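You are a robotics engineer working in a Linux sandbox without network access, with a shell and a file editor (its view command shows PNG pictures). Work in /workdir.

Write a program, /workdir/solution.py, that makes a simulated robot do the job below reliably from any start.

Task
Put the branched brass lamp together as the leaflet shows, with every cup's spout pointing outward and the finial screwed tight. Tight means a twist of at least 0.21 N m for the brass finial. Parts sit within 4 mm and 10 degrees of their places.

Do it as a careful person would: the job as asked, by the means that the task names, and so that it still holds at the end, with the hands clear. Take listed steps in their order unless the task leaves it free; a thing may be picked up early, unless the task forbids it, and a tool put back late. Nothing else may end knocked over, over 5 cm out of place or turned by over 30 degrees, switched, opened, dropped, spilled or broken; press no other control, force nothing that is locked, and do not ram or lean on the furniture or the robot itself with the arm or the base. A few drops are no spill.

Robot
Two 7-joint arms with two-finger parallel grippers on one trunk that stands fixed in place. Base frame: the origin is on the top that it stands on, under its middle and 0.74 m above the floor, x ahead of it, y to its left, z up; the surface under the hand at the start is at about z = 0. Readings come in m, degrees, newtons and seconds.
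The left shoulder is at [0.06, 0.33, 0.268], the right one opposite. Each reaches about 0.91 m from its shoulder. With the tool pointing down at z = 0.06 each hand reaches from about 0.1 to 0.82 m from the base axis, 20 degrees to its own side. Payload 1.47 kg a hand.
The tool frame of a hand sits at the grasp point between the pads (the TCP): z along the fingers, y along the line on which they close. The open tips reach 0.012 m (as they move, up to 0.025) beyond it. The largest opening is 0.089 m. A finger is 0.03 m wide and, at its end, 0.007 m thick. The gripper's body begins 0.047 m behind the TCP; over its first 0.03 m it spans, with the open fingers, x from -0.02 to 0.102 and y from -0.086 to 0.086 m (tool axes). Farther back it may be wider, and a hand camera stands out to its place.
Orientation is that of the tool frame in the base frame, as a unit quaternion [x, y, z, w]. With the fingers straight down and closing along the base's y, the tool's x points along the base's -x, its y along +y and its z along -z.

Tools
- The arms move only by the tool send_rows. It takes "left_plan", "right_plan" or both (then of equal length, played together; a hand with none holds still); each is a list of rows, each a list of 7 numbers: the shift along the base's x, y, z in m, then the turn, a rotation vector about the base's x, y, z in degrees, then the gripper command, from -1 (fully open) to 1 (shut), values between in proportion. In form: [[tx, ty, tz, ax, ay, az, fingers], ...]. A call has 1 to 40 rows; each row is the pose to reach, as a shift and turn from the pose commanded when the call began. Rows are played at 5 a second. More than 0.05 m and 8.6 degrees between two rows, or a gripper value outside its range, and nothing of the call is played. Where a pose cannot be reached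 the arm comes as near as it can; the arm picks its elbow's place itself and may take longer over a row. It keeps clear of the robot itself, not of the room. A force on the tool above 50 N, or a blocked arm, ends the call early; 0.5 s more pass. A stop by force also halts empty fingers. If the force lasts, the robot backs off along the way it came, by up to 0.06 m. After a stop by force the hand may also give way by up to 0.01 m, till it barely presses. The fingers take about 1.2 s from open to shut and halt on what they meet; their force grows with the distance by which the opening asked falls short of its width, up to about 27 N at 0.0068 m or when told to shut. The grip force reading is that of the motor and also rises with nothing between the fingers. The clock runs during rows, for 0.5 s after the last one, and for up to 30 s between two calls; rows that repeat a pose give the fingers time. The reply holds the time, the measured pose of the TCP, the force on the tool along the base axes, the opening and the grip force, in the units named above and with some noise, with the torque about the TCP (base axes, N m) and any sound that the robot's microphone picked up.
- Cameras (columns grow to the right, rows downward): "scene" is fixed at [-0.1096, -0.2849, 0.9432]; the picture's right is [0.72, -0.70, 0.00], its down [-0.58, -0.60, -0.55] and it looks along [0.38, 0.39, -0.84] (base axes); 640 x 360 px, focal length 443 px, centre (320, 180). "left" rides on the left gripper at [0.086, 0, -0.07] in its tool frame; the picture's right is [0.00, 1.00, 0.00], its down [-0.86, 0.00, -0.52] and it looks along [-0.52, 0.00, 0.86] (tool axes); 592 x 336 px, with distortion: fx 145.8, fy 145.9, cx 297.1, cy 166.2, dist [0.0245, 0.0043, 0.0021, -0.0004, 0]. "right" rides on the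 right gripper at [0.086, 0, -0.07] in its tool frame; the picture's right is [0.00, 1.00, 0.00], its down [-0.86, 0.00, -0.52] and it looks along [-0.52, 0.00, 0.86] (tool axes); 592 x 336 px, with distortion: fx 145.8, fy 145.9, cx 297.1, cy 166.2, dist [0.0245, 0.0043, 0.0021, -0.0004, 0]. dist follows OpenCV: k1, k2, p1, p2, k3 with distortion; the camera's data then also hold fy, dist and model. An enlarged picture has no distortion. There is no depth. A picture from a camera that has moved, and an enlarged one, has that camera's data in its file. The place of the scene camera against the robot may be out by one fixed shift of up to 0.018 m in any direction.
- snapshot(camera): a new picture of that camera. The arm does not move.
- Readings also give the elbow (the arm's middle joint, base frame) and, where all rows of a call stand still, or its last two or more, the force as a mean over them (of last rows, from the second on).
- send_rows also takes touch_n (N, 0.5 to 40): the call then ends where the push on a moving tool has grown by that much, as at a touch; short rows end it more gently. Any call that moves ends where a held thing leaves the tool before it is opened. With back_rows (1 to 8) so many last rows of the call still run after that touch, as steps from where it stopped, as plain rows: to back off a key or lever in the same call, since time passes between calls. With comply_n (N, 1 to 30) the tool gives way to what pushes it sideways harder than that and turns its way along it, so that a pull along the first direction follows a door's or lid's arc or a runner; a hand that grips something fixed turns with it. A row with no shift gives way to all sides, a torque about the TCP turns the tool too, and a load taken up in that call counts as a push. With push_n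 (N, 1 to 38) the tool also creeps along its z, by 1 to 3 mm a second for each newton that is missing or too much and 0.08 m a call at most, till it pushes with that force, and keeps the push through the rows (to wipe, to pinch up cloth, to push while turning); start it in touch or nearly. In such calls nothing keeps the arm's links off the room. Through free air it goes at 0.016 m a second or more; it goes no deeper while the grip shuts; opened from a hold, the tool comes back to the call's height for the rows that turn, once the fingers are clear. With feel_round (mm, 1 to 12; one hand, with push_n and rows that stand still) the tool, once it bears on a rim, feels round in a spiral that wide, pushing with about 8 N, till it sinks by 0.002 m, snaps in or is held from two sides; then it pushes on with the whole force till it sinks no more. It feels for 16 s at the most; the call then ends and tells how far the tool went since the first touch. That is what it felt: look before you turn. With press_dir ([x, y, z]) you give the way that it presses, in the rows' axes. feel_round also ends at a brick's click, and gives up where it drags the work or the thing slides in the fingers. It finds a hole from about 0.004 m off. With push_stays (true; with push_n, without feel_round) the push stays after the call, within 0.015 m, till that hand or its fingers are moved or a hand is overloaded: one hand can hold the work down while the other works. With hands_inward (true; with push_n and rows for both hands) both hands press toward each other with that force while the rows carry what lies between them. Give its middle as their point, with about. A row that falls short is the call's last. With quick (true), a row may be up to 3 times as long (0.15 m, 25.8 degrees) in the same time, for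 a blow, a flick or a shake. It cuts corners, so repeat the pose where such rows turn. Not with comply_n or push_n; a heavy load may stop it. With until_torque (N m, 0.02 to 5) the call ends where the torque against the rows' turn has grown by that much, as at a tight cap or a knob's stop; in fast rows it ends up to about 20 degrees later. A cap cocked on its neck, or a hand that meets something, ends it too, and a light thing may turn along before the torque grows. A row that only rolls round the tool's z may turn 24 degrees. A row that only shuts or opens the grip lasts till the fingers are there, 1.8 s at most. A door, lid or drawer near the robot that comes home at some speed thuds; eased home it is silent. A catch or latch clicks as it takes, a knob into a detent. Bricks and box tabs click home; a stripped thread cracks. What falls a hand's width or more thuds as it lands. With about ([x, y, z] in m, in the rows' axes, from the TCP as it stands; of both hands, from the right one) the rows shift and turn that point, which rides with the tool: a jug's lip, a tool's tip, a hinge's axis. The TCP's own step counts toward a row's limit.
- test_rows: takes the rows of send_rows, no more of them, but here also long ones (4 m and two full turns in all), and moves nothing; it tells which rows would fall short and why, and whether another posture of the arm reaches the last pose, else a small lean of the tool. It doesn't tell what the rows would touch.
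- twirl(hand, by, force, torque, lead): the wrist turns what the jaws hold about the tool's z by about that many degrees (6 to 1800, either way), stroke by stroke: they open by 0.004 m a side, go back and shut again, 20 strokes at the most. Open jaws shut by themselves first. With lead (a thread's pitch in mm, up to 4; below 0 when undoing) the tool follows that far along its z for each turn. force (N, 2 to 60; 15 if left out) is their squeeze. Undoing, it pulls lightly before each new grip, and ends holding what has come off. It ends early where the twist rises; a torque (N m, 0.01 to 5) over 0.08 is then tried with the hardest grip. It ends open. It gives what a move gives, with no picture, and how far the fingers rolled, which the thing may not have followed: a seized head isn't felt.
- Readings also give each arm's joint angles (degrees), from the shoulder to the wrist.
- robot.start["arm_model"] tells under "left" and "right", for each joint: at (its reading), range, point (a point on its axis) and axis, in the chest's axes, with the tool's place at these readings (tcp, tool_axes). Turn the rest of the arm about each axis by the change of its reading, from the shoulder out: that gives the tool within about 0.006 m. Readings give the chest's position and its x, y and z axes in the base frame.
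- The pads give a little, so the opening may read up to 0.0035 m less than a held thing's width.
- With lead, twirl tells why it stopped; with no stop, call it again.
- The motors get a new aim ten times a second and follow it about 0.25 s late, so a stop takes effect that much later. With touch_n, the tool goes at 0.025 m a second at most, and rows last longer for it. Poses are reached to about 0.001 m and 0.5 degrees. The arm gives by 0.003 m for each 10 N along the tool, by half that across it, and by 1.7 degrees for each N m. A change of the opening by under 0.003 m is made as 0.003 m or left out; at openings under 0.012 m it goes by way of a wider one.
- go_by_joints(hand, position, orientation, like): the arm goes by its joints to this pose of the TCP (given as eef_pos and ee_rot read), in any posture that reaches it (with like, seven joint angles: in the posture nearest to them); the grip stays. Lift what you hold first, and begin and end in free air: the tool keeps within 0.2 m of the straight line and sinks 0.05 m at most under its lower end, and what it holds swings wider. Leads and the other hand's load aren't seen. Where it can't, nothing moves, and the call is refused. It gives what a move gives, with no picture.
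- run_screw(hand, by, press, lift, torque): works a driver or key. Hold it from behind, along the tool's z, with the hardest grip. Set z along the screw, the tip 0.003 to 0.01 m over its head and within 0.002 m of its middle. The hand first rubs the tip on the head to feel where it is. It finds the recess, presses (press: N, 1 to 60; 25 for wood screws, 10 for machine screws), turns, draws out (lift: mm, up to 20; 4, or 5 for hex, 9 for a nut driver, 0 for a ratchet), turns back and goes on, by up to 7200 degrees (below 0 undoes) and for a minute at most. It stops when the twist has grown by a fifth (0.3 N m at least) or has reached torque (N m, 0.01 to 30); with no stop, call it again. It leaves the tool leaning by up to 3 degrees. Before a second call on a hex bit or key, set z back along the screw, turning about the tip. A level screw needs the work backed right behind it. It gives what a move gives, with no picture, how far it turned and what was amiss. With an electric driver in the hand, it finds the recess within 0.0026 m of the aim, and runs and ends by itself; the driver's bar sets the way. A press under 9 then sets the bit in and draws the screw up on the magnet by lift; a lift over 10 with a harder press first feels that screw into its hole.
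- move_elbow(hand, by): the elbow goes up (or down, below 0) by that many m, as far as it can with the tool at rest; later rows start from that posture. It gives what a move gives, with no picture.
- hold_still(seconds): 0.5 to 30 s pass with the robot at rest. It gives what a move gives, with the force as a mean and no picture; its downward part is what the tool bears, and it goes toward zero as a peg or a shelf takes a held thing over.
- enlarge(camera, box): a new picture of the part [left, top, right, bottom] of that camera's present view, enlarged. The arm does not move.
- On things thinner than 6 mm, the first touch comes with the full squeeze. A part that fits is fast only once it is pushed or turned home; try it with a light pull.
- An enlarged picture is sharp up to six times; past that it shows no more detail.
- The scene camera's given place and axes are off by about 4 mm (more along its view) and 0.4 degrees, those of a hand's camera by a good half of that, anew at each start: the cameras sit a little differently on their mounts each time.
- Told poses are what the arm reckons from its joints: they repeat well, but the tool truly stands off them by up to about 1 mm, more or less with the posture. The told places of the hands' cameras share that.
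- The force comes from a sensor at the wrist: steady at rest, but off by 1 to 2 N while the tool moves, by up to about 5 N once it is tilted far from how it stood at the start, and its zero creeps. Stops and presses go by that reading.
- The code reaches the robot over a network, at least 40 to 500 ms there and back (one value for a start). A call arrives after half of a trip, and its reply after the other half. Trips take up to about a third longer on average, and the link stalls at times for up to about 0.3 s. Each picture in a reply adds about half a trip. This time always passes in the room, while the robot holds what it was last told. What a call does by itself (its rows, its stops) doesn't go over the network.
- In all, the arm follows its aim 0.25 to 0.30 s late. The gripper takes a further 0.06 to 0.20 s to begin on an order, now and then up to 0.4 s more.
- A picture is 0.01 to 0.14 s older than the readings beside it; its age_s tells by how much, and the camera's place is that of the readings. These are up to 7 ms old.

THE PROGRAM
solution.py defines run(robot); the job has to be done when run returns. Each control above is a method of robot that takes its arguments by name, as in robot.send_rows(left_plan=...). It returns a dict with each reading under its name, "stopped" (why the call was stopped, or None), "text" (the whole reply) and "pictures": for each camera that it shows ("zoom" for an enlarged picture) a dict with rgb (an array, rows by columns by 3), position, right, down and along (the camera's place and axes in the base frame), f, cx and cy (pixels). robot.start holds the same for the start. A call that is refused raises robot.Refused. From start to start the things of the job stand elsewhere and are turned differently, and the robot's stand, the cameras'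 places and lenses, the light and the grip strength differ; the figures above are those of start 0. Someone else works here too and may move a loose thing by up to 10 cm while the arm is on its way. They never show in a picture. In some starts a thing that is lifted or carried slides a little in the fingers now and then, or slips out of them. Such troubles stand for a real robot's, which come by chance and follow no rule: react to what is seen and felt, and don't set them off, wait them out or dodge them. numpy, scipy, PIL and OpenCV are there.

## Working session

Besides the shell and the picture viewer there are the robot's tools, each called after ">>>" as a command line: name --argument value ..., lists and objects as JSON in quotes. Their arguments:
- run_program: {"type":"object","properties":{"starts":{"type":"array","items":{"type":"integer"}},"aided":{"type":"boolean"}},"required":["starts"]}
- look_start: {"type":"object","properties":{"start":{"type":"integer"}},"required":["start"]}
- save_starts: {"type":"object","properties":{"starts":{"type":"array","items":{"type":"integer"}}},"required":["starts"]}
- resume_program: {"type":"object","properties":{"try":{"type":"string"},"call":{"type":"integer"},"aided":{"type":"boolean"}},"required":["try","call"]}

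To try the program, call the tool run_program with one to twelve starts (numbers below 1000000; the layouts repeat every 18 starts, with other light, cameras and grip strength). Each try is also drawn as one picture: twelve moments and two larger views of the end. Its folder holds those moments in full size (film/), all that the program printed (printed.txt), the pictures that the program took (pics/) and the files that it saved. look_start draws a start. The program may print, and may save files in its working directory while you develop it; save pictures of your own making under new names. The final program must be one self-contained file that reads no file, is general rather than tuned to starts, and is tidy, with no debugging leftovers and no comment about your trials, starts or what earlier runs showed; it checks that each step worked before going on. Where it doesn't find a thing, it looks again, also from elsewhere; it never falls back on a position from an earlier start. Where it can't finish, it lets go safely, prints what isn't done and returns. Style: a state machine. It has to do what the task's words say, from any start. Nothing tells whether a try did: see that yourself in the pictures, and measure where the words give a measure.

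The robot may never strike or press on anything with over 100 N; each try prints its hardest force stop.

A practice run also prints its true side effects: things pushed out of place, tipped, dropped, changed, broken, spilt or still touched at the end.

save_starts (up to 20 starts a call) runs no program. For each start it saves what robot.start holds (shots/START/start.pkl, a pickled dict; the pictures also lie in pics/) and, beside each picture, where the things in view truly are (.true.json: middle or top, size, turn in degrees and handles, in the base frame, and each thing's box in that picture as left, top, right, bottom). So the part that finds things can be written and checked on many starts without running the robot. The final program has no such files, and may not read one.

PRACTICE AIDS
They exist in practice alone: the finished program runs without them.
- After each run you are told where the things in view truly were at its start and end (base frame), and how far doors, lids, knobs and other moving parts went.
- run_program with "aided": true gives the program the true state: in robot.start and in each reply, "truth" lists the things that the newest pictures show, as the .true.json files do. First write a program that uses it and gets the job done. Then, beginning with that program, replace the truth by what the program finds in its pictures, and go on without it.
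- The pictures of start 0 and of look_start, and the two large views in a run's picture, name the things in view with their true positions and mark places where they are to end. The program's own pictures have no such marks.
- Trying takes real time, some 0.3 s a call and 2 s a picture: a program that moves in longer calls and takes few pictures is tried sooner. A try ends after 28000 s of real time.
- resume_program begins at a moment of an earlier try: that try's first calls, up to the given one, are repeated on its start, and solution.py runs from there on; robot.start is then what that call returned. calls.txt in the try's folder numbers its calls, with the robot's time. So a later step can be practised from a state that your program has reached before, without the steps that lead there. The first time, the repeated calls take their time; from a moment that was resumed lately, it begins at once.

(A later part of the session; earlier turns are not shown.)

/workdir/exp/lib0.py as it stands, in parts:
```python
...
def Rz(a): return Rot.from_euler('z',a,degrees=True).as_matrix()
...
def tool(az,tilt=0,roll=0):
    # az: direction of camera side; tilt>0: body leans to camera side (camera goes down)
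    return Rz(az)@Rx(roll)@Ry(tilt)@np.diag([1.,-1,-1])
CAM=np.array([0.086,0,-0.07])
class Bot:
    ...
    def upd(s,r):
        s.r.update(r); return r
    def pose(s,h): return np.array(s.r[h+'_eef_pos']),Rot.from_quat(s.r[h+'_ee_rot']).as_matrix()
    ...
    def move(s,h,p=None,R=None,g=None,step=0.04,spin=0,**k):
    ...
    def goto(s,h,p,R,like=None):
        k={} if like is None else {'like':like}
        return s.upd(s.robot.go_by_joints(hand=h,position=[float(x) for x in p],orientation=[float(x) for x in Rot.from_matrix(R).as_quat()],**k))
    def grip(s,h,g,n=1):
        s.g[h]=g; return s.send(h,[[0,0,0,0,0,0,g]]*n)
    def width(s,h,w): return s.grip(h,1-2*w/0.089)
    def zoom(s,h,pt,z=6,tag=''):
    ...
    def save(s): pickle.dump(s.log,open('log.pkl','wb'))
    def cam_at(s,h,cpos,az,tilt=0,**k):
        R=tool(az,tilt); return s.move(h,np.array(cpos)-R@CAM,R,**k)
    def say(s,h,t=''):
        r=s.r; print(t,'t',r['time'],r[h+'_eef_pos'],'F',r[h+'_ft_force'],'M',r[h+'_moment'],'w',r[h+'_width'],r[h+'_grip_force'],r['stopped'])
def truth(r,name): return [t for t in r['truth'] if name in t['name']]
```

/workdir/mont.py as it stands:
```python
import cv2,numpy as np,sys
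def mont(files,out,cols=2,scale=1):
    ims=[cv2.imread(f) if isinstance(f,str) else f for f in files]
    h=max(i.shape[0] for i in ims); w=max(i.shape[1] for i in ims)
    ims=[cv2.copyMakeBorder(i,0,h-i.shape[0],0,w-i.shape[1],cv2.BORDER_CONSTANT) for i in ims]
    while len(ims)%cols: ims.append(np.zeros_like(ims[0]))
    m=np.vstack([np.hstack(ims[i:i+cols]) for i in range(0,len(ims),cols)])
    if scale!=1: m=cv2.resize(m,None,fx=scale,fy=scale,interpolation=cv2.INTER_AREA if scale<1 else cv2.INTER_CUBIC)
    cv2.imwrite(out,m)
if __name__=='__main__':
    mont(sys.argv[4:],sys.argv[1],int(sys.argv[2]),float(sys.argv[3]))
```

View /workdir/m0.png

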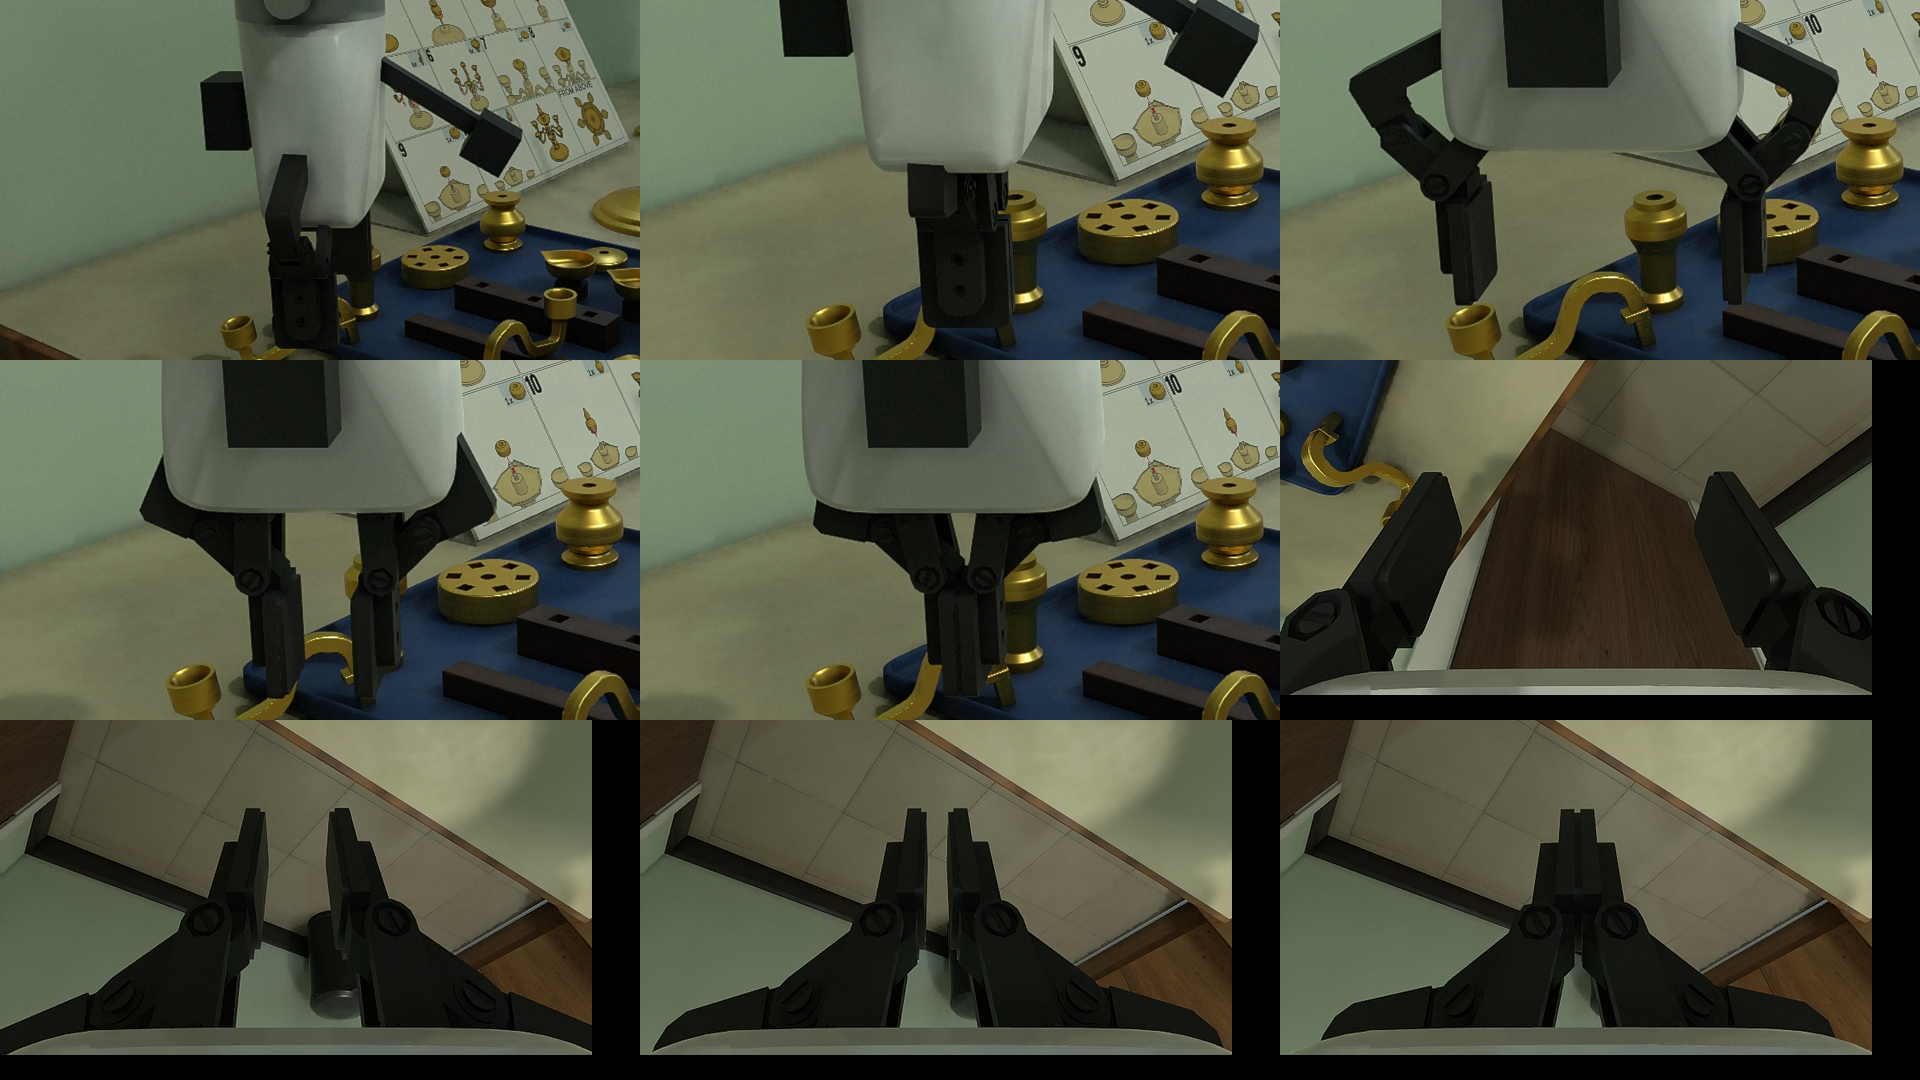

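```bash
cd /workdir; cat > devu.py <<'E'
import numpy as np,cv2,pickle
from mont import mont
np.set_printoptions(precision=4,suppress=True,linewidth=200)
def ray(c,u,v):
    d=c['along']+c['right']*(u-c['cx'])/c['f']+c['down']*(v-c['cy'])/c['f']; return np.array(c['position']),d/np.linalg.norm(d)
def hit(c,u,v,p,n):
    o,d=ray(c,u,v); return o+d*((np.array(p)-o)@n)/(d@n)
def proj(c,P):
    d=np.array(P)-c['position']; z=d@c['along']
    return np.stack([c['cx']+c['f']*(d@c['right'])/z,c['cy']+c['f']*(d@c['down'])/z],-1)
def bgr(l): return l['pic']['rgb'][:,:,::-1].copy()
def load(run): return pickle.load(open(f'/workdir/runs/{run}/log.pkl','rb'))
def ortho(c,o,ex,ey,xr,yr,res=0.0001,grid=0.005,gain=1.0):
    xs=np.arange(xr[0],xr[1],res); ys=np.arange(yr[1],yr[0],-res)
    P=np.array(o)+xs[None,:,None]*np.array(ex)+ys[:,None,None]*np.array(ey)
    uv=proj(c,P).astype(np.float32)
    im=cv2.remap(np.clip(c['rgb'][:,:,::-1]*gain,0,255).astype(np.uint8),uv[...,0]-.5,uv[...,1]-.5,cv2.INTER_CUBIC)
    if grid:
        ov=im.copy()
        for x in np.arange(np.ceil(xr[0]/grid),xr[1]/grid)*grid:
            u=int(round((x-xr[0])/res)); cv2.line(ov,(u,0),(u,im.shape[0]),(255,255,255),1); cv2.putText(im,'%d'%round(x*1e3),(u+1,12),0,.35,(0,255,255),1);cv2.putText(ov,'%d'%round(x*1e3),(u+1,12),0,.35,(0,255,255),1)
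        for y in np.arange(np.ceil(yr[0]/grid),yr[1]/grid)*grid:
            v=int(round((yr[1]-y)/res)); cv2.line(ov,(0,v),(im.shape[1],v),(255,255,255),1); cv2.putText(im,'%d'%round(y*1e3),(1,v-2),0,.35,(0,255,255),1);cv2.putText(ov,'%d'%round(y*1e3),(1,v-2),0,.35,(0,255,255),1)
        im=cv2.addWeighted(im,.7,ov,.3,0)
    return im
E
python3 - <<'E'
from devu import *
from scipy.spatial.transform import Rotation as Rot
L=load('004_start7')
ims=[]
def tp(l): return np.array(l['r']['left_eef_pos']),Rot.from_quat(l['r']['left_ee_rot']).as_matrix()
l=L[1]; p,R=tp(l); s=np.sign((l['pic']['position']-p)@R[:,1])
ims.append(ortho(l['pic'],p+s*0.012*R[:,1],R[:,0],-R[:,2],(-.07,.12),(-.035,.15),0.0003,0.01,1.5))
for i in (3,9):
    l=L[i]; p,R=tp(l); s=np.sign((l['pic']['position']-p)@R[:,0])
    ims.append(ortho(l['pic'],p+s*0.015*R[:,0],R[:,1],-R[:,2],(-.095,.095),(-.035,.15),0.0003,0.01,2))
mont(ims,'m0.png',3)
E
cat > exp/e2.py <<'E'
def run(robot):
    t0=time.time()
    b=Bot(robot); h='right'
    b.move('left',[0.38,0.45,0.33],tool(180))
    A=np.array([0.366,-0.506,0.009])
    b.move(h,[0.42,-0.45,0.25],tool(180))
    b.cam_at(h,A+[0,0,0.20],180); b.zoom(h,A,6,'arm top')
    b.cam_at(h,A+[0,0,0.13],180+71); b.zoom(h,A,4,'arm top2')
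    for az in (251,311,371,431,491):
        b.cam_at(h,A+Rz(az)@[0.1,0,0.12],az,spin=0); b.zoom(h,A,4.5,'arm %d'%az)
    b.move(h,[0.42,-0.45,0.25],tool(360))
    A=np.array([0.51,-0.408,0.018])
    for az,d,z,tl in ((309,0.15,0.045,32),(309,0.1,0.12,0),(219,0.15,0.05,32),(219,0.0,0.15,0)):
        b.move(h,b.pose(h)[0]*[1,1,0]+[0,0,0.15])
        b.cam_at(h,A+Rz(az)@[d,0,0.2],az,tl)
        b.cam_at(h,A+Rz(az)@[d,0,z+0.02],az,tl); b.zoom(h,A,4.5,'up arm %d'%az)
    b.save(); print('real',time.time()-t0)
E
cat exp/lib0.py exp/e2.py > solution.py
```

```text
(no output)
```

View /workdir/m0.png

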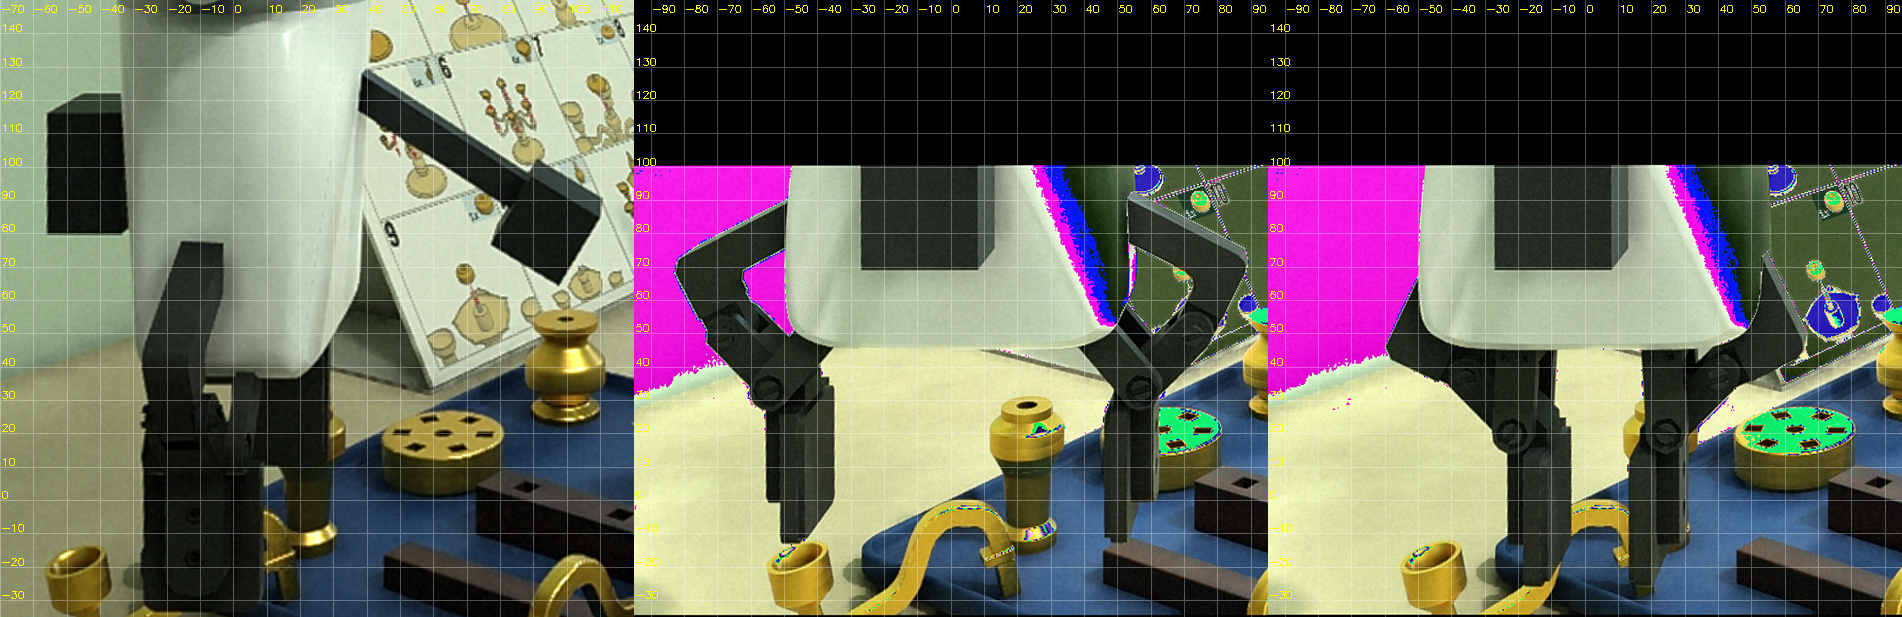

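>>> run_program --starts '[3]' --aided true

```text
start 3: the program ran to its end; ended at 46 s after 33 calls; force stops 0; side effects: none; picture: runs/005_start3/film.png
truly, at the start (base frame, m): brass lamp foot middle [0.328, -0.012, 0.118], turned -83.0 degrees; thick brass stem middle [0.442, 0.158, 0.029], turned -88.0 degrees; brass hub middle [0.442, 0.253, 0.014], turned -88.0 degrees; slim brass stem middle [0.439, 0.343, 0.034], turned -88.0 degrees; wide brass ring middle [0.338, 0.147, 0.011], turned -88.0 degrees; brass oil dish middle [0.381, -0.231, 0.016], turned -83.0 degrees; small brass bead middle [0.409, -0.333, 0.012], turned -83.0 degrees; lamp arm middle [0.366, -0.506, 0.009], turned -19.0 degrees; oil cup middle [0.226, -0.295, 0.02], turned 7.0 degrees; lamp arm middle [0.292, -0.39, 0.034], turned -83.0 degrees; oil cup middle [0.217, -0.223, 0.02], turned 7.0 degrees; lamp arm middle [0.51, -0.408, 0.018], turned -141.0 degrees; oil cup middle [0.288, -0.252, 0.02], turned 7.0 degrees; lamp arm middle [0.506, 0.426, 0.018], turned -165.0 degrees; oil cup middle [0.266, 0.217, 0.02], turned 2.0 degrees; lamp arm middle [0.189, 0.356, 0.019], turned -166.0 degrees
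truly, at the end (base frame, m): brass lamp foot middle [0.328, -0.012, 0.118], turned -83.0 degrees; thick brass stem middle [0.442, 0.158, 0.029], turned -88.0 degrees; brass hub middle [0.442, 0.253, 0.014], turned -88.0 degrees; slim brass stem middle [0.439, 0.343, 0.034], turned -88.0 degrees; wide brass ring middle [0.338, 0.147, 0.011], turned -88.0 degrees; brass oil dish middle [0.381, -0.231, 0.016], turned -83.0 degrees; small brass bead middle [0.409, -0.333, 0.012], turned -83.0 degrees; lamp arm middle [0.366, -0.506, 0.009], turned -19.0 degrees; oil cup middle [0.226, -0.295, 0.02], turned 7.0 degrees; lamp arm middle [0.292, -0.39, 0.034], turned -83.0 degrees; oil cup middle [0.217, -0.223, 0.02], turned 7.0 degrees; lamp arm middle [0.51, -0.408, 0.018], turned -141.0 degrees; oil cup middle [0.288, -0.252, 0.02], turned 7.0 degrees; lamp arm middle [0.506, 0.426, 0.018], turned -165.0 degrees; oil cup middle [0.266, 0.217, 0.02], turned 2.0 degrees; lamp arm middle [0.189, 0.356, 0.019], turned -166.0 degrees
  short right [ 0.0332 -0.0474  0.0414] 41.8 [-98.8, 106.7, 110.8, 134.9, -87.6, 115.8, -175.6]
  short right [0.066  0.0467 0.0514] 42.0 [-98.4, 106.3, 110.7, 134.5, -87.4, 116.0, -175.3]
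  short right [0.0522 0.0441 0.0513] 102.0 [-98.4, 106.3, 110.7, 134.5, -87.4, 116.0, -175.3]
  short right [0.0477 0.0308 0.0513] 162.0 [-98.4, 106.3, 110.7, 134.5, -87.4, 116.0, -175.3]
real 17.84891653060913
```

```bash
cd /workdir; sed -i 's/c\[.rgb.\]\[:,:,::-1\]\*gain/c["rgb"][:,:,::-1]*float(gain)/' devu.py; python3 - <<'E'
from devu import *
L=load('005_start3')
mont([bgr(L[i]) for i in (0,1,2,3,7,8,9,10)],'m0.png',3)
c=L[0]['pic']; a=np.radians(-19)
ex=np.array([np.cos(a),np.sin(a),0]); ey=np.array([-np.sin(a),np.cos(a),0])
print(c['position'],c['f'])
E
```

```text
[ 0.3657 -0.5053  0.2097] 879.1
```

View /workdir/m0.png

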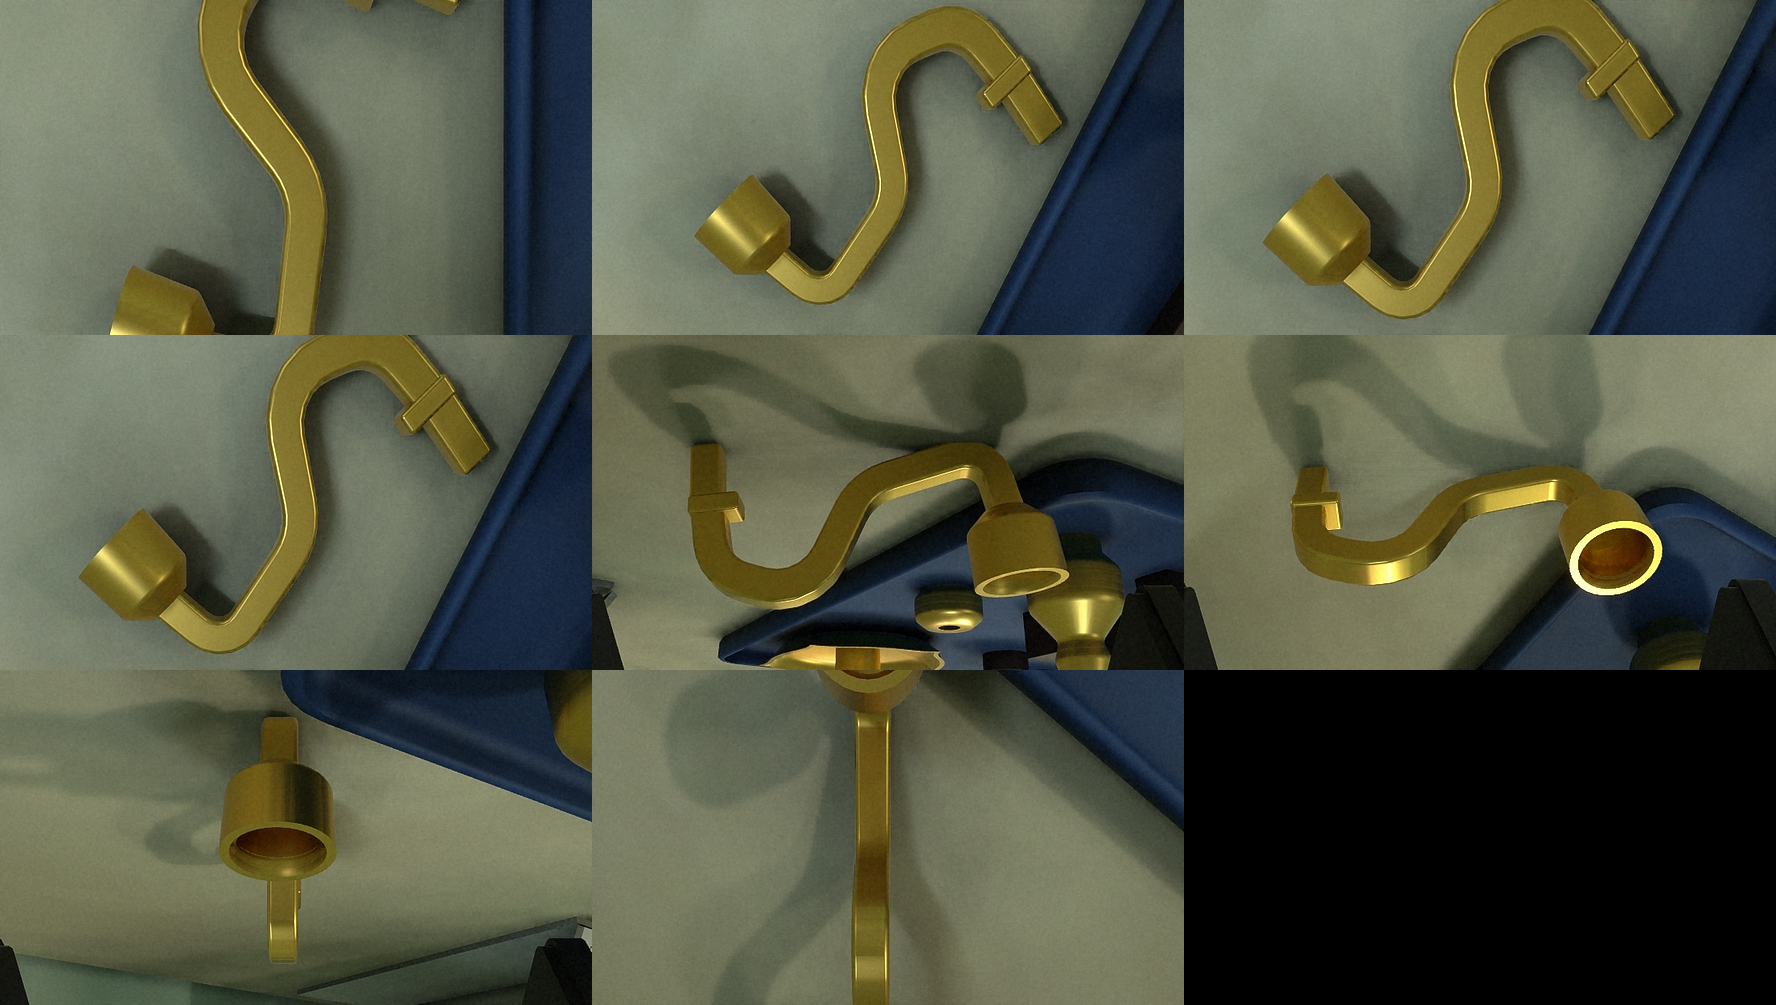

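```bash
cd /workdir; cat > exp/kin0.py <<'E'
class Kin:
    def __init__(s,start,h):
        m=start['arm_model'][h]
        s.at=np.array(m['at']); s.lim=np.array(m['range']); s.pt=np.array(m['point'])+start['chest position']
        s.ax=np.array(m['axis']); s.ax/=np.linalg.norm(s.ax,axis=1)[:,None]
        s.tcp=np.array(m['tcp'])+start['chest position']; s.R=Rot.from_matrix(np.array(m['tool_axes']).T).as_matrix()
    def fk(s,q):
        Rs=Rot.from_rotvec(s.ax*np.radians(np.array(q)-s.at)[:,None]).as_matrix()
        R=np.eye(3); t=np.zeros(3); P=[];A=[]
        for i in range(7):
            P.append(R@s.pt[i]+t); A.append(R@s.ax[i])
            t=t+R@(s.pt[i]-Rs[i]@s.pt[i]); R=R@Rs[i]
        return R@s.tcp+t,R@s.R,np.array(P),np.array(A)
    def ik(s,p,R,q0,nom=None,it=60):
        q=np.array(q0,float); W=np.array([1,1,1,.3,1,.3,0.])
        for k in range(it):
            p1,R1,P,A=s.fk(q)
            e=np.r_[p-p1,0.3*Rot.from_matrix(R@R1.T).as_rotvec()]
            J=np.vstack([np.cross(A,p1-P).T,0.3*A.T])
            Jp=J.T@np.linalg.inv(J@J.T+1e-5*np.eye(6))
            dq=Jp@e
            if nom is not None and k<it-5: dq+=0.3*(np.eye(7)-Jp@J)@(W*np.radians(nom-q))
            dq*=min(1,0.3/max(1e-9,np.abs(dq).max()))
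            q=q+np.degrees(dq); q[6]=(q[6]+180)%360-180; q[:6]=np.clip(q[:6],s.lim[:6,0],s.lim[:6,1])
        return q,np.linalg.norm(e)
NOM=np.array([0,-20,0,120,0,80,0.])
def jgo(b,h,p,R):
    k=Kin(b.robot.start if 'arm_model' in b.robot.start else b.r,h)
    nom=NOM.copy(); az=np.degrees(np.arctan2(p[1]-k.pt[0][1],p[0]-k.pt[0][0])); nom[0]=az*k.ax[0][2]
    q,e=k.ik(np.array(p),R,nom,nom)
    t=b.r['time']
    try: b.goto(h,p,R,[float(x) for x in q])
    except b.robot.Refused as ex: print('refused',ex); return False
    print('jgo',np.round(q),round(e,4),'->',np.round(b.r[h+'_joint angles']),'dt %.1f'%(b.r['time']-t),'err',(b.pose(h)[0]-p)*1e3,'fk',(k.fk(b.r[h+'_joint angles'])[0]-b.pose(h)[0])*1e3)
    return True
E
cat > exp/e3.py <<'E'
def run(robot):
    t0=time.time()
    b=Bot(robot); h='left'
    b.move('right',[0.38,-0.35,0.33],tool(180))
    H=np.array(truth(robot.start,'hub')[0]['centre'])+[0,0,0.01]
    r=robot.test_rows(left_plan=[[0,0.1,0,0,0,-120,-1]]); print({k:v for k,v in r.items() if k not in('truth','pictures')})
    r=robot.test_rows(left_plan=[[0,0.1,0,0,0,120,-1]]); print(r['text'])
    b.move(h,H+[0,0,0.2],tool(180))
    for az in (225,315,45,100):
        jgo(b,h,H+[0,0,0.2],tool(az))
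        for dz,dx,dy in ((0.08,0,0),(0.08,-0.07,0),(0.08,-0.03,0.06),(0.08,-0.03,-0.06),(0.16,-0.04,0)):
            b.move(h,H+Rz(az)@[dx,dy,dz]); b.zoom(h,H,6,'hub')
        print(b.r[h+'_joint angles'])
    for az,tl,rl in ((90,-30,0),(90,25,0),(45,0,30),(45,0,-30),(240,-30,0),(240,25,0)):
        R=tool(az,tl,rl)
        b.move(h,H+[0,0,0.2]); jgo(b,h,H+[0,0,0.2],R)
        b.move(h,H+[0,0,0.08]-0.03*R[:,2]); b.zoom(h,H,6,'hub')
        print(b.r[h+'_joint angles'])
    b.move(h,H+[0,0,0.25]); jgo(b,h,[0.25,0.1,0.35],tool(200))
    b.move(h,[0.17,0.12,0.3]); b.move(h,[0.17,0.12,0.08])
    for w in (0.089,0.06,0.03):
        b.width(h,w); p,R=b.pose(h)
        for sy in (-1,1): b.zoom(h,p+R@[0.015,sy*w/2,0.015],6,'finger')
        b.zoom(h,p+R@[0.015,0,0.015],2.5,'fingers')
    for w in (0.089,0.075,0.06,0.045,0.03,0.015,0.003):
        b.width(h,w); b.move(h,[0.17,0.12,0.035]); b.move(h,[0.17,0.12,0.0],touch_n=1.5,step=0.002); b.say(h,'touch %g'%w)
        b.upd(robot.hold_still(seconds=0.5)); b.say(h)
        b.move(h,[0.17,0.12,0.04])
    b.save(); print('real',time.time()-t0)
E
cat exp/lib0.py exp/kin0.py exp/e3.py > solution.py
```

```text
(no output)
```

>>> run_program --starts '[7]' --aided true

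```text
start 7: the program ran to its end; ended at 129 s after 123 calls; force stops 0; side effects: none; picture: runs/006_start7/film.png
truly, at the start (base frame, m): brass lamp foot middle [0.357, 0.094, 0.118], turned -85.0 degrees; thick brass stem middle [0.435, 0.27, 0.029], turned -90.0 degrees; brass hub middle [0.438, 0.365, 0.014], turned -90.0 degrees; slim brass stem middle [0.438, 0.455, 0.034], turned -90.0 degrees; wide brass ring middle [0.33, 0.262, 0.011], turned -90.0 degrees; brass oil dish middle [0.398, -0.115, 0.016], turned -81.0 degrees; small brass bead middle [0.431, -0.216, 0.012], turned -81.0 degrees; lamp arm middle [0.267, -0.284, 0.034], turned -81.0 degrees; oil cup middle [0.246, -0.185, 0.02], turned 9.0 degrees; lamp arm middle [0.316, -0.276, 0.034], turned -81.0 degrees; oil cup middle [0.234, -0.113, 0.02], turned 9.0 degrees; lamp arm middle [0.52, -0.221, 0.009], turned -100.0 degrees; oil cup middle [0.306, -0.14, 0.02], turned 9.0 degrees; lamp arm middle [0.267, 0.471, 0.035], turned -93.0 degrees; oil cup middle [0.26, 0.335, 0.02], turned 0.0 degrees; lamp arm middle [0.176, 0.451, 0.018], turned -131.0 degrees
truly, at the end (base frame, m): brass lamp foot middle [0.357, 0.094, 0.118], turned -85.0 degrees; thick brass stem middle [0.435, 0.27, 0.029], turned -90.0 degrees; brass hub middle [0.438, 0.365, 0.014], turned -90.0 degrees; slim brass stem middle [0.438, 0.455, 0.034], turned -90.0 degrees; wide brass ring middle [0.33, 0.262, 0.011], turned -90.0 degrees; brass oil dish middle [0.398, -0.115, 0.016], turned -81.0 degrees; small brass bead middle [0.431, -0.216, 0.012], turned -81.0 degrees; lamp arm middle [0.267, -0.284, 0.034], turned -81.0 degrees; oil cup middle [0.246, -0.185, 0.02], turned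 9.0 degrees; lamp arm middle [0.316, -0.276, 0.034], turned -81.0 degrees; oil cup middle [0.234, -0.113, 0.02], turned 9.0 degrees; lamp arm middle [0.52, -0.221, 0.009], turned -100.0 degrees; oil cup middle [0.306, -0.14, 0.02], turned 9.0 degrees; lamp arm middle [0.267, 0.471, 0.035], turned -93.0 degrees; oil cup middle [0.26, 0.335, 0.02], turned 0.0 degrees; lamp arm middle [0.176, 0.451, 0.018], turned -131.0 degrees
11] F [0.0, -0.2, 0.5] M [0.0, -0.02, 0.0] w 0.06 0.0 None
stopped: stopped in row 8 (left hand): the force on the tool changed by as much as was asked; the commanded pose now lies on the row's line, as far along as the tool got
  short left [-0.0004  0.      0.0234] 0.0 [55.7, -16.3, 9.4, 175.7, 7.4, 20.6, -102.3]
touch 0.045 t 108.7 [0.1696, 0.12, 0.0234] F [0.1, -0.1, 1.1] M [0.06, 0.01, 0.0] w 0.0448 0.3 stopped in row 8 (left hand): the force on the tool changed by as much as was asked; the commanded pose now lies on the row's line, as far along as the tool got
 t 109.8 [0.1696, 0.12, 0.0234] F [0.0, 0.2, 0.6] M [0.04, 0.02, -0.01] w 0.0448 0.6 None
stopped: stopped in row 7 (left hand): the force on the tool changed by as much as was asked; the commanded pose now lies on the row's line, as far along as the tool got
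  short left [0.     0.     0.0248] 0.0 [55.8, -16.8, 9.2, 175.7, 7.3, 21.0, -102.3]
touch 0.03 t 114.8 [0.17, 0.12, 0.0248] F [0.2, -0.2, 0.4] M [0.06, -0.02, 0.0] w 0.0301 0.0 stopped in row 7 (left hand): the force on the tool changed by as much as was asked; the commanded pose now lies on the row's line, as far along as the tool got
 t 116.0 [0.1699, 0.1201, 0.0248] F [0.2, -0.3, 0.1] M [0.04, 0.01, 0.01] w 0.0301 0.0 None
stopped: stopped in row 7 (left hand): the force on the tool changed by as much as was asked; the commanded pose now lies on the row's line, as far along as the tool got
  short left [ 0.0005 -0.0005  0.0251] 0.1 [55.8, -16.8, 9.0, 175.6, 7.2, 21.0, -102.3]
touch 0.015 t 120.9 [0.1705, 0.1195, 0.0251] F [-0.1, 0.1, 0.5] M [0.0, -0.04, 0.0] w 0.0147 0.1 stopped in row 7 (left hand): the force on the tool changed by as much as was asked; the commanded pose now lies on the row's line, as far along as the tool got
 t 122.0 [0.1705, 0.1196, 0.0251] F [0.0, -0.1, 0.5] M [0.0, -0.02, 0.0] w 0.0147 0.0 None
stopped: stopped in row 7 (left hand): the force on the tool changed by as much as was asked; the commanded pose now lies on the row's line, as far along as the tool got
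  short left [0.     0.0004 0.0247] 0.0 [55.9, -16.9, 8.9, 175.8, 7.2, 20.9, -102.2]
touch 0.003 t 127.0 [0.17, 0.1204, 0.0247] F [-0.3, -0.2, 0.4] M [0.02, -0.05, 0.01] w 0.0035 0.2 stopped in row 7 (left hand): the force on the tool changed by as much as was asked; the commanded pose now lies on the row's line, as far along as the tool got
 t 128.2 [0.17, 0.1203, 0.0247] F [-0.1, -0.1, 0.1] M [0.0, -0.02, 0.01] w 0.0035 0.1 None
real 55.874518632888794
```

```bash
cd /workdir; cat $(ls -d runs/* | tail -1)/printed.txt | cut -c1-600
```

```text
{'stopped': None, 'text': "left hand would fall short: row 1 (row 1: the arm would meet the robot's body; short by 0.032 m and 38.0 degrees; another posture of the arm reaches the last pose)", 'left hand would fall short': "row 1 (row 1: the arm would meet the robot's body; short by 0.032 m and 38.0 degrees; another posture of the arm reaches the last pose)"}
every row is in reach
jgo [  -5.  -17.    0.  135.    0.   62. -140.] 0.0 -> [  -4.  -17.   -1.  135.    0.   62. -140.] dt 2.4 err [-0.3  0.  -0.3] fk [ 0.4    -0.1543  0.0629]
[-5.1, -7.9, -3.7, 133.3, -0.5, 54.6, -143.6]
jgo [ -5. -17.   0. 135.   0.  62. -50.] 0.0 -> [ -6. -17.   0. 135.   0.  62. -50.] dt 2.9 err [-0.3  0.1  0. ] fk [-0.1498 -0.0712 -0.2898]
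[-6.3, -19.2, -3.8, 143.8, -1.4, 55.4, -54.2]
jgo [ -5. -17.   0. 135.   0.  62.  40.] 0.0 -> [ -6. -17.   1. 135.   0.  62.  40.] dt 2.8 err [ 0.3 -0.3  0.2] fk [-0.1695 -0.236  -0.4454]
[-4.1, -20.7, 2.6, 144.9, 1.3, 55.4, 42.6]
jgo [ -5. -17.   0. 135.   0.  62.  95.] 0.0 -> [ -6. -17.   1. 135.   0.  62.  95.] dt 2.1 err [-0.5  0.3  0.4] fk [-0.0552  0.213  -0.624 ]
[-3.5, -13.6, 4.1, 138.8, 1.1, 54.4, 99.9]
jgo [ -1. -14.  11. 135. -29.  67. 113.] 0.0 -> [ -2. -14.  12. 135. -29.  67. 113.] dt 1.4 err [ 0.2 -0.1  0. ] fk [0.0426 0.2538 0.134 ]
[-2.0, -4.0, 13.4, 141.0, -35.3, 55.0, 125.3]
jgo [ -9. -12.  -9. 131.  23.  70.  62.] 0.0 -> [ -9. -11.  -9. 131.  23.  70.  62.] dt 1.9 err [ 0.3  0.2 -0.5] fk [-0.2893 -0.314  -0.3518]
[-9.1, -2.4, -10.0, 137.5, 27.8, 57.1, 53.2]
jgo [  1.   1.   6. 116. -18.  87.  56.] 0.0 -> [  2.   2.   5. 116. -18.  87.  56.] dt 1.8 err [ 0.5 -0.3  0.1] fk [ 0.0186  0.3848 -0.2631]
[2.1, 10.5, 4.8, 121.2, -19.7, 73.8, 61.9]
jgo [ -4. -28. -13. 150.  29.  45.  11.] 0.0 -> [ -4. -28. -13. 150.  29.  46.  10.] dt 1.8 err [-0.4  0.4 -0.4] fk [ 0.026   0.1475 -0.3097]
[2.7, -17.6, -19.6, 157.2, 42.1, 31.6, -6.7]
jgo [ -11.    0.   -6.  118.   20.   85. -143.] 0.0 -> [  -7.    0.  -11.  118.   20.   85. -144.] dt 3.9 err [ 0.   0.1 -0.3] fk [-0.0318  0.0302 -0.0643]
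[-7.6, 9.5, -11.1, 122.7, 22.2, 73.1, -150.1]
jgo [  -6.  -25.   10.  147.  -24.   50. -102.] 0.0 -> [  -6.  -25.   11.  147.  -24.   50. -102.] dt 1.7 err [-0.1 -1.  -0.1] fk [0.2554 0.3383 0.2402]
[-9.4, -15.7, 14.3, 154.3, -34.3, 34.8, -87.7]
jgo [  50.  -35.    0.  128.    0.   87. -110.] 0.0 -> [  50.  -35.    0.  128.   -0.   87. -110.] dt 2.0 err [-0.2 -0.1 -0.2] fk [ 0.1565 -0.2509  0.3534]
stopped: stopped in row 13 (left hand): the force on the tool changed by as much as was asked; the commanded pose now lies on the row's line, as far along as the tool got
  short left [-0.0003  0.      0.0122] 0.2 [54.9, -12.2, 10.0, 175.5, 7.3, 16.8, -102.3]
touch 0.089 t 88.9 [0.1697, 0.12, 0.0122] F [-0.5, -0.1, 0.3] M [0.01, -0.07, 0.0] w 0.0888 0.1 stopped in row 13 (left hand): the force on the tool changed by as much as was asked; the commanded pose now lies on the row's line, as far along as the tool got
 t 90.0 [0.1698, 0.1199, 0.0122] F [-0.5, -0.1, 0.1] M [0.02, -0.07, 0.0] w 0.0888 0.0 None
stopped: stopped in row 11 (left hand): the force on the tool changed by as much as was asked; the commanded pose now lies on the row's line, as far along as the tool got
  short left [ 0.0002 -0.0004  0.0171] 0.0 [55.2, -13.9, 9.7, 175.5, 7.4, 18.4, -102.4]
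touch 0.075 t 95.7 [0.1702, 0.1196, 0.0171] F [0.0, -0.3, 0.9] M [0.02, 0.0, 0.0] w 0.0749 0.0 stopped in row 11 (left hand): the force on the tool changed by as much as was asked; the commanded pose now lies on the row's line, as far along as the tool got
 t 96.8 [0.1702, 0.1196, 0.0171] F [0.0, 0.0, 0.8] M [-0.01, -0.02, 0.0] w 0.0749 0.1 None
stopped: stopped in row 9 (left hand): the force on the tool changed by as much as was asked; the commanded pose now lies on the row's line, as far along as the tool got
  short left [ 0.0001 -0.0007  0.021 ] 0.0 [55.4, -15.3, 9.5, 175.5, 7.3, 19.7, -102.3]
touch 0.06 t 102.3 [0.1701, 0.1193, 0.021] F [0.0, -0.1, 0.4] M [-0.01, -0.03, 0.0] w 0.06 0.0 stopped in row 9 (left hand): the force on the tool changed by as much as was asked; the commanded pose now lies on the row's line, as far along as the tool got
 t 103.4 [0.17, 0.1194, 0.0211] F [0.0, -0.2, 0.5] M [0.0, -0.02, 0.0] w 0.06 0.0 None
stopped: stopped in row 8 (left hand): the force on the tool changed by as much as was asked; the commanded pose now lies on the row's line, as far along as the tool got
  short left [-0.0004  0.      0.0234] 0.0 [55.7, -16.3, 9.4, 175.7, 7.4, 20.6, -102.3]
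touch 0.045 t 108.7 [0.1696, 0.12, 0.0234] F [0.1, -0.1, 1.1] M [0.06, 0.01, 0.0] w 0.0448 0.3 stopped in row 8 (left hand): the force on the tool changed by as much as was asked; the commanded pose now lies on the row's line, as far along as the tool got
 t 109.8 [0.1696, 0.12, 0.0234] F [0.0, 0.2, 0.6] M [0.04, 0.02, -0.01] w 0.0448 0.6 None
stopped: stopped in row 7 (left hand): the force on the tool changed by as much as was asked; the commanded pose now lies on the row's line, as far along as the tool got
  short left [0.     0.     0.0248] 0.0 [55.8, -16.8, 9.2, 175.7, 7.3, 21.0, -102.3]
touch 0.03 t 114.8 [0.17, 0.12, 0.0248] F [0.2, -0.2, 0.4] M [0.06, -0.02, 0.0] w 0.0301 0.0 stopped in row 7 (left hand): the force on the tool changed by as much as was asked; the commanded pose now lies on the row's line, as far along as the tool got
 t 116.0 [0.1699, 0.1201, 0.0248] F [0.2, -0.3, 0.1] M [0.04, 0.01, 0.01] w 0.0301 0.0 None
stopped: stopped in row 7 (left hand): the force on the tool changed by as much as was asked; the commanded pose now lies on the row's line, as far along as the tool got
  short left [ 0.0005 -0.0005  0.0251] 0.1 [55.8, -16.8, 9.0, 175.6, 7.2, 21.0, -102.3]
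touch 0.015 t 120.9 [0.1705, 0.1195, 0.0251] F [-0.1, 0.1, 0.5] M [0.0, -0.04, 0.0] w 0.0147 0.1 stopped in row 7 (left hand): the force on the tool changed by as much as was asked; the commanded pose now lies on the row's line, as far along as the tool got
 t 122.0 [0.1705, 0.1196, 0.0251] F [0.0, -0.1, 0.5] M [0.0, -0.02, 0.0] w 0.0147 0.0 None
stopped: stopped in row 7 (left hand): the force on the tool changed by as much as was asked; the commanded pose now lies on the row's line, as far along as the tool got
  short left [0.     0.0004 0.0247] 0.0 [55.9, -16.9, 8.9, 175.8, 7.2, 20.9, -102.2]
touch 0.003 t 127.0 [0.17, 0.1204, 0.0247] F [-0.3, -0.2, 0.4] M [0.02, -0.05, 0.01] w 0.0035 0.2 stopped in row 7 (left hand): the force on the tool changed by as much as was asked; the commanded pose now lies on the row's line, as far along as the tool got
 t 128.2 [0.17, 0.1203, 0.0247] F [-0.1, -0.1, 0.1] M [0.0, -0.02, 0.01] w 0.0035 0.1 None
real 55.874518632888794
```

```bash
cd /workdir; cat >> exp/lib0.py <<'E'
import builtins
_LOG=open('log.txt','w')
def print(*a): builtins.print(*a,file=_LOG,flush=True)
def reach(w): return float(np.interp(w,[0,.015,.03,.045,.06,.075,.089],[.0246,.0251,.0248,.0234,.021,.0171,.0122]))
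E
cat > exp/e4.py <<'E'
def run(robot):
    t0=time.time()
    b=Bot(robot)
    T=lambda n:np.array(truth(robot.start,n)[0]['centre'])
    jobs=[('left','thick',T('thick'),.04,.02,270),('left','hub',T('hub'),.058,.010,270),('left','slim',T('slim'),.03,.04,270),('left','ring',T('wide'),.04,.006,270),
          ('left','cup',[0.257,0.324,0],.042,.024,360),
          ('right','dish',T('dish'),.022,.016,90),('right','bead',T('bead'),.028,.007,90),('right','finial',[0.438,-0.325,0],.028,.012,90),('right','cup',[0.26,-0.122,0],.042,.024,0)]
    last=None
    for h,name,c,w,ztip,az in jobs:
        o='right' if h=='left' else 'left'; sg=1 if h=='left' else -1
        if last!=h:
            b.move(h,[0.35,sg*0.35,0.38]); b.move(o,[0.35,-sg*0.35,0.38])
            R=tool(-90*sg,68); jgo(b,o,np.array([0.33,-sg*0.12,0.32])-R@CAM,R); last=h
        c=np.array([c[0],c[1],0])
        jgo(b,h,c+[0,0,0.3],tool(az)); b.move(h,c+[0,0,0.12]); b.zoom(h,c+[0,0,.02],5,name+' before')
        print([(t['name'],t['centre'],t['size']) for t in b.log[-1]['truth'] if 'fini' in t['name']])
        b.width(h,min(.089,w+0.02)); z=ztip+reach(w)
        b.move(h,c+[0,0,z+0.03]); b.move(h,c+[0,0,z],touch_n=3); b.grip(h,1); b.say(h,name)
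        b.move(h,c+[0,0,0.3],step=.03); b.upd(robot.hold_still(seconds=1)); b.say(h,'lifted')
        p,R=b.pose(h); b.zoom(h,p+R@[0,0,.02],5,name+' own')
        jgo(b,h,[0.33,sg*0.12,0.36],tool(90*sg))
        for dz,tag in ((0,'side'),(0.06,'below')):
            P=np.array([0.33,sg*0.05,0.32+dz]); b.move(h,P+[0,0,z-0.02-(0.01 if name in('slim','thick','finial') else -0.005)])
            b.zoom(o,P,6,name+' '+tag)
        b.say(h,'shown')
        b.move(h,[0.33,sg*0.15,0.36]); jgo(b,h,c+[0,0,0.3],tool(az)); b.move(h,c+[0,0,z+0.03]); b.move(h,c+[0,0,z],touch_n=3)
        b.width(h,min(.089,w+0.02)); b.move(h,c+[0,0,0.3]); b.save()
    b.move('left',[0.35,0.35,0.38])
    F=T('foot')*[1,1,0]; h='right'
    R=tool(200,45); jgo(b,h,[0.2,-0.1,0.35],R); b.move(h,F+Rz(200)@[0.22,0,0.3]-R@CAM);b.move(h,F+Rz(200)@[0.22,0,0.25]-R@CAM); b.zoom(h,F+[0,0,.23],6,'rod')
    jgo(b,h,[0.35,-0.1,0.35],tool(340,45)); R=tool(340,45); 
    b.save(); print('real',time.time()-t0)
E
cat exp/lib0.py exp/kin0.py exp/e4.py > solution.py
```

```text
(no output)
```

>>> run_program --starts '[5]' --aided true

```text
start 5: the program ran to its end; ended at 338 s after 201 calls; force stops 0; side effects: none; picture: runs/007_start5/film.png
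truly, at the start (base frame, m): brass lamp foot middle [0.308, 0.04, 0.118], turned -70.0 degrees; thick brass stem middle [0.434, 0.265, 0.029], turned -88.0 degrees; brass hub middle [0.434, 0.36, 0.014], turned -88.0 degrees; slim brass stem middle [0.431, 0.45, 0.034], turned -88.0 degrees; wide brass ring middle [0.33, 0.253, 0.011], turned -88.0 degrees; brass oil dish middle [0.422, -0.15, 0.016], turned -90.0 degrees; small brass bead middle [0.438, -0.255, 0.012], turned -90.0 degrees; lamp arm middle [0.536, -0.283, 0.018], turned 128.0 degrees; oil cup middle [0.26, -0.195, 0.02], turned 0.0 degrees; lamp arm middle [0.247, -0.304, 0.025], turned 58.0 degrees; oil cup middle [0.26, -0.122, 0.02], turned 0.0 degrees; lamp arm middle [0.438, -0.007, 0.018], turned -92.0 degrees; oil cup middle [0.327, -0.16, 0.02], turned 0.0 degrees; lamp arm middle [0.284, 0.511, 0.018], turned 2.0 degrees; oil cup middle [0.257, 0.324, 0.02], turned 2.0 degrees; lamp arm middle [0.418, 0.548, 0.018], turned -53.0 degrees
truly, at the end (base frame, m): brass lamp foot middle [0.348, 0.129, 0.118], turned -72.0 degrees; thick brass stem middle [0.434, 0.265, 0.029], turned -90.0 degrees; brass hub middle [0.434, 0.36, 0.014], turned -88.0 degrees; slim brass stem middle [0.431, 0.449, 0.034], turned -89.0 degrees; wide brass ring middle [0.33, 0.253, 0.011], turned -89.0 degrees; brass oil dish middle [0.421, -0.15, 0.016], turned -90.0 degrees; small brass bead middle [0.437, -0.255, 0.012], turned -90.0 degrees; lamp arm middle [0.536, -0.283, 0.018], turned 128.0 degrees; oil cup middle [0.26, -0.195, 0.02], turned 0.0 degrees; lamp arm middle [0.247, -0.304, 0.025], turned 58.0 degrees; oil cup middle [0.26, -0.122, 0.02], turned 0.0 degrees; lamp arm middle [0.438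, -0.007, 0.018], turned -92.0 degrees; oil cup middle [0.327, -0.16, 0.02], turned 0.0 degrees; lamp arm middle [0.284, 0.511, 0.018], turned 2.0 degrees; oil cup middle [0.257, 0.323, 0.02], turned 2.0 degrees; lamp arm middle [0.418, 0.548, 0.018], turned -53.0 degrees
```

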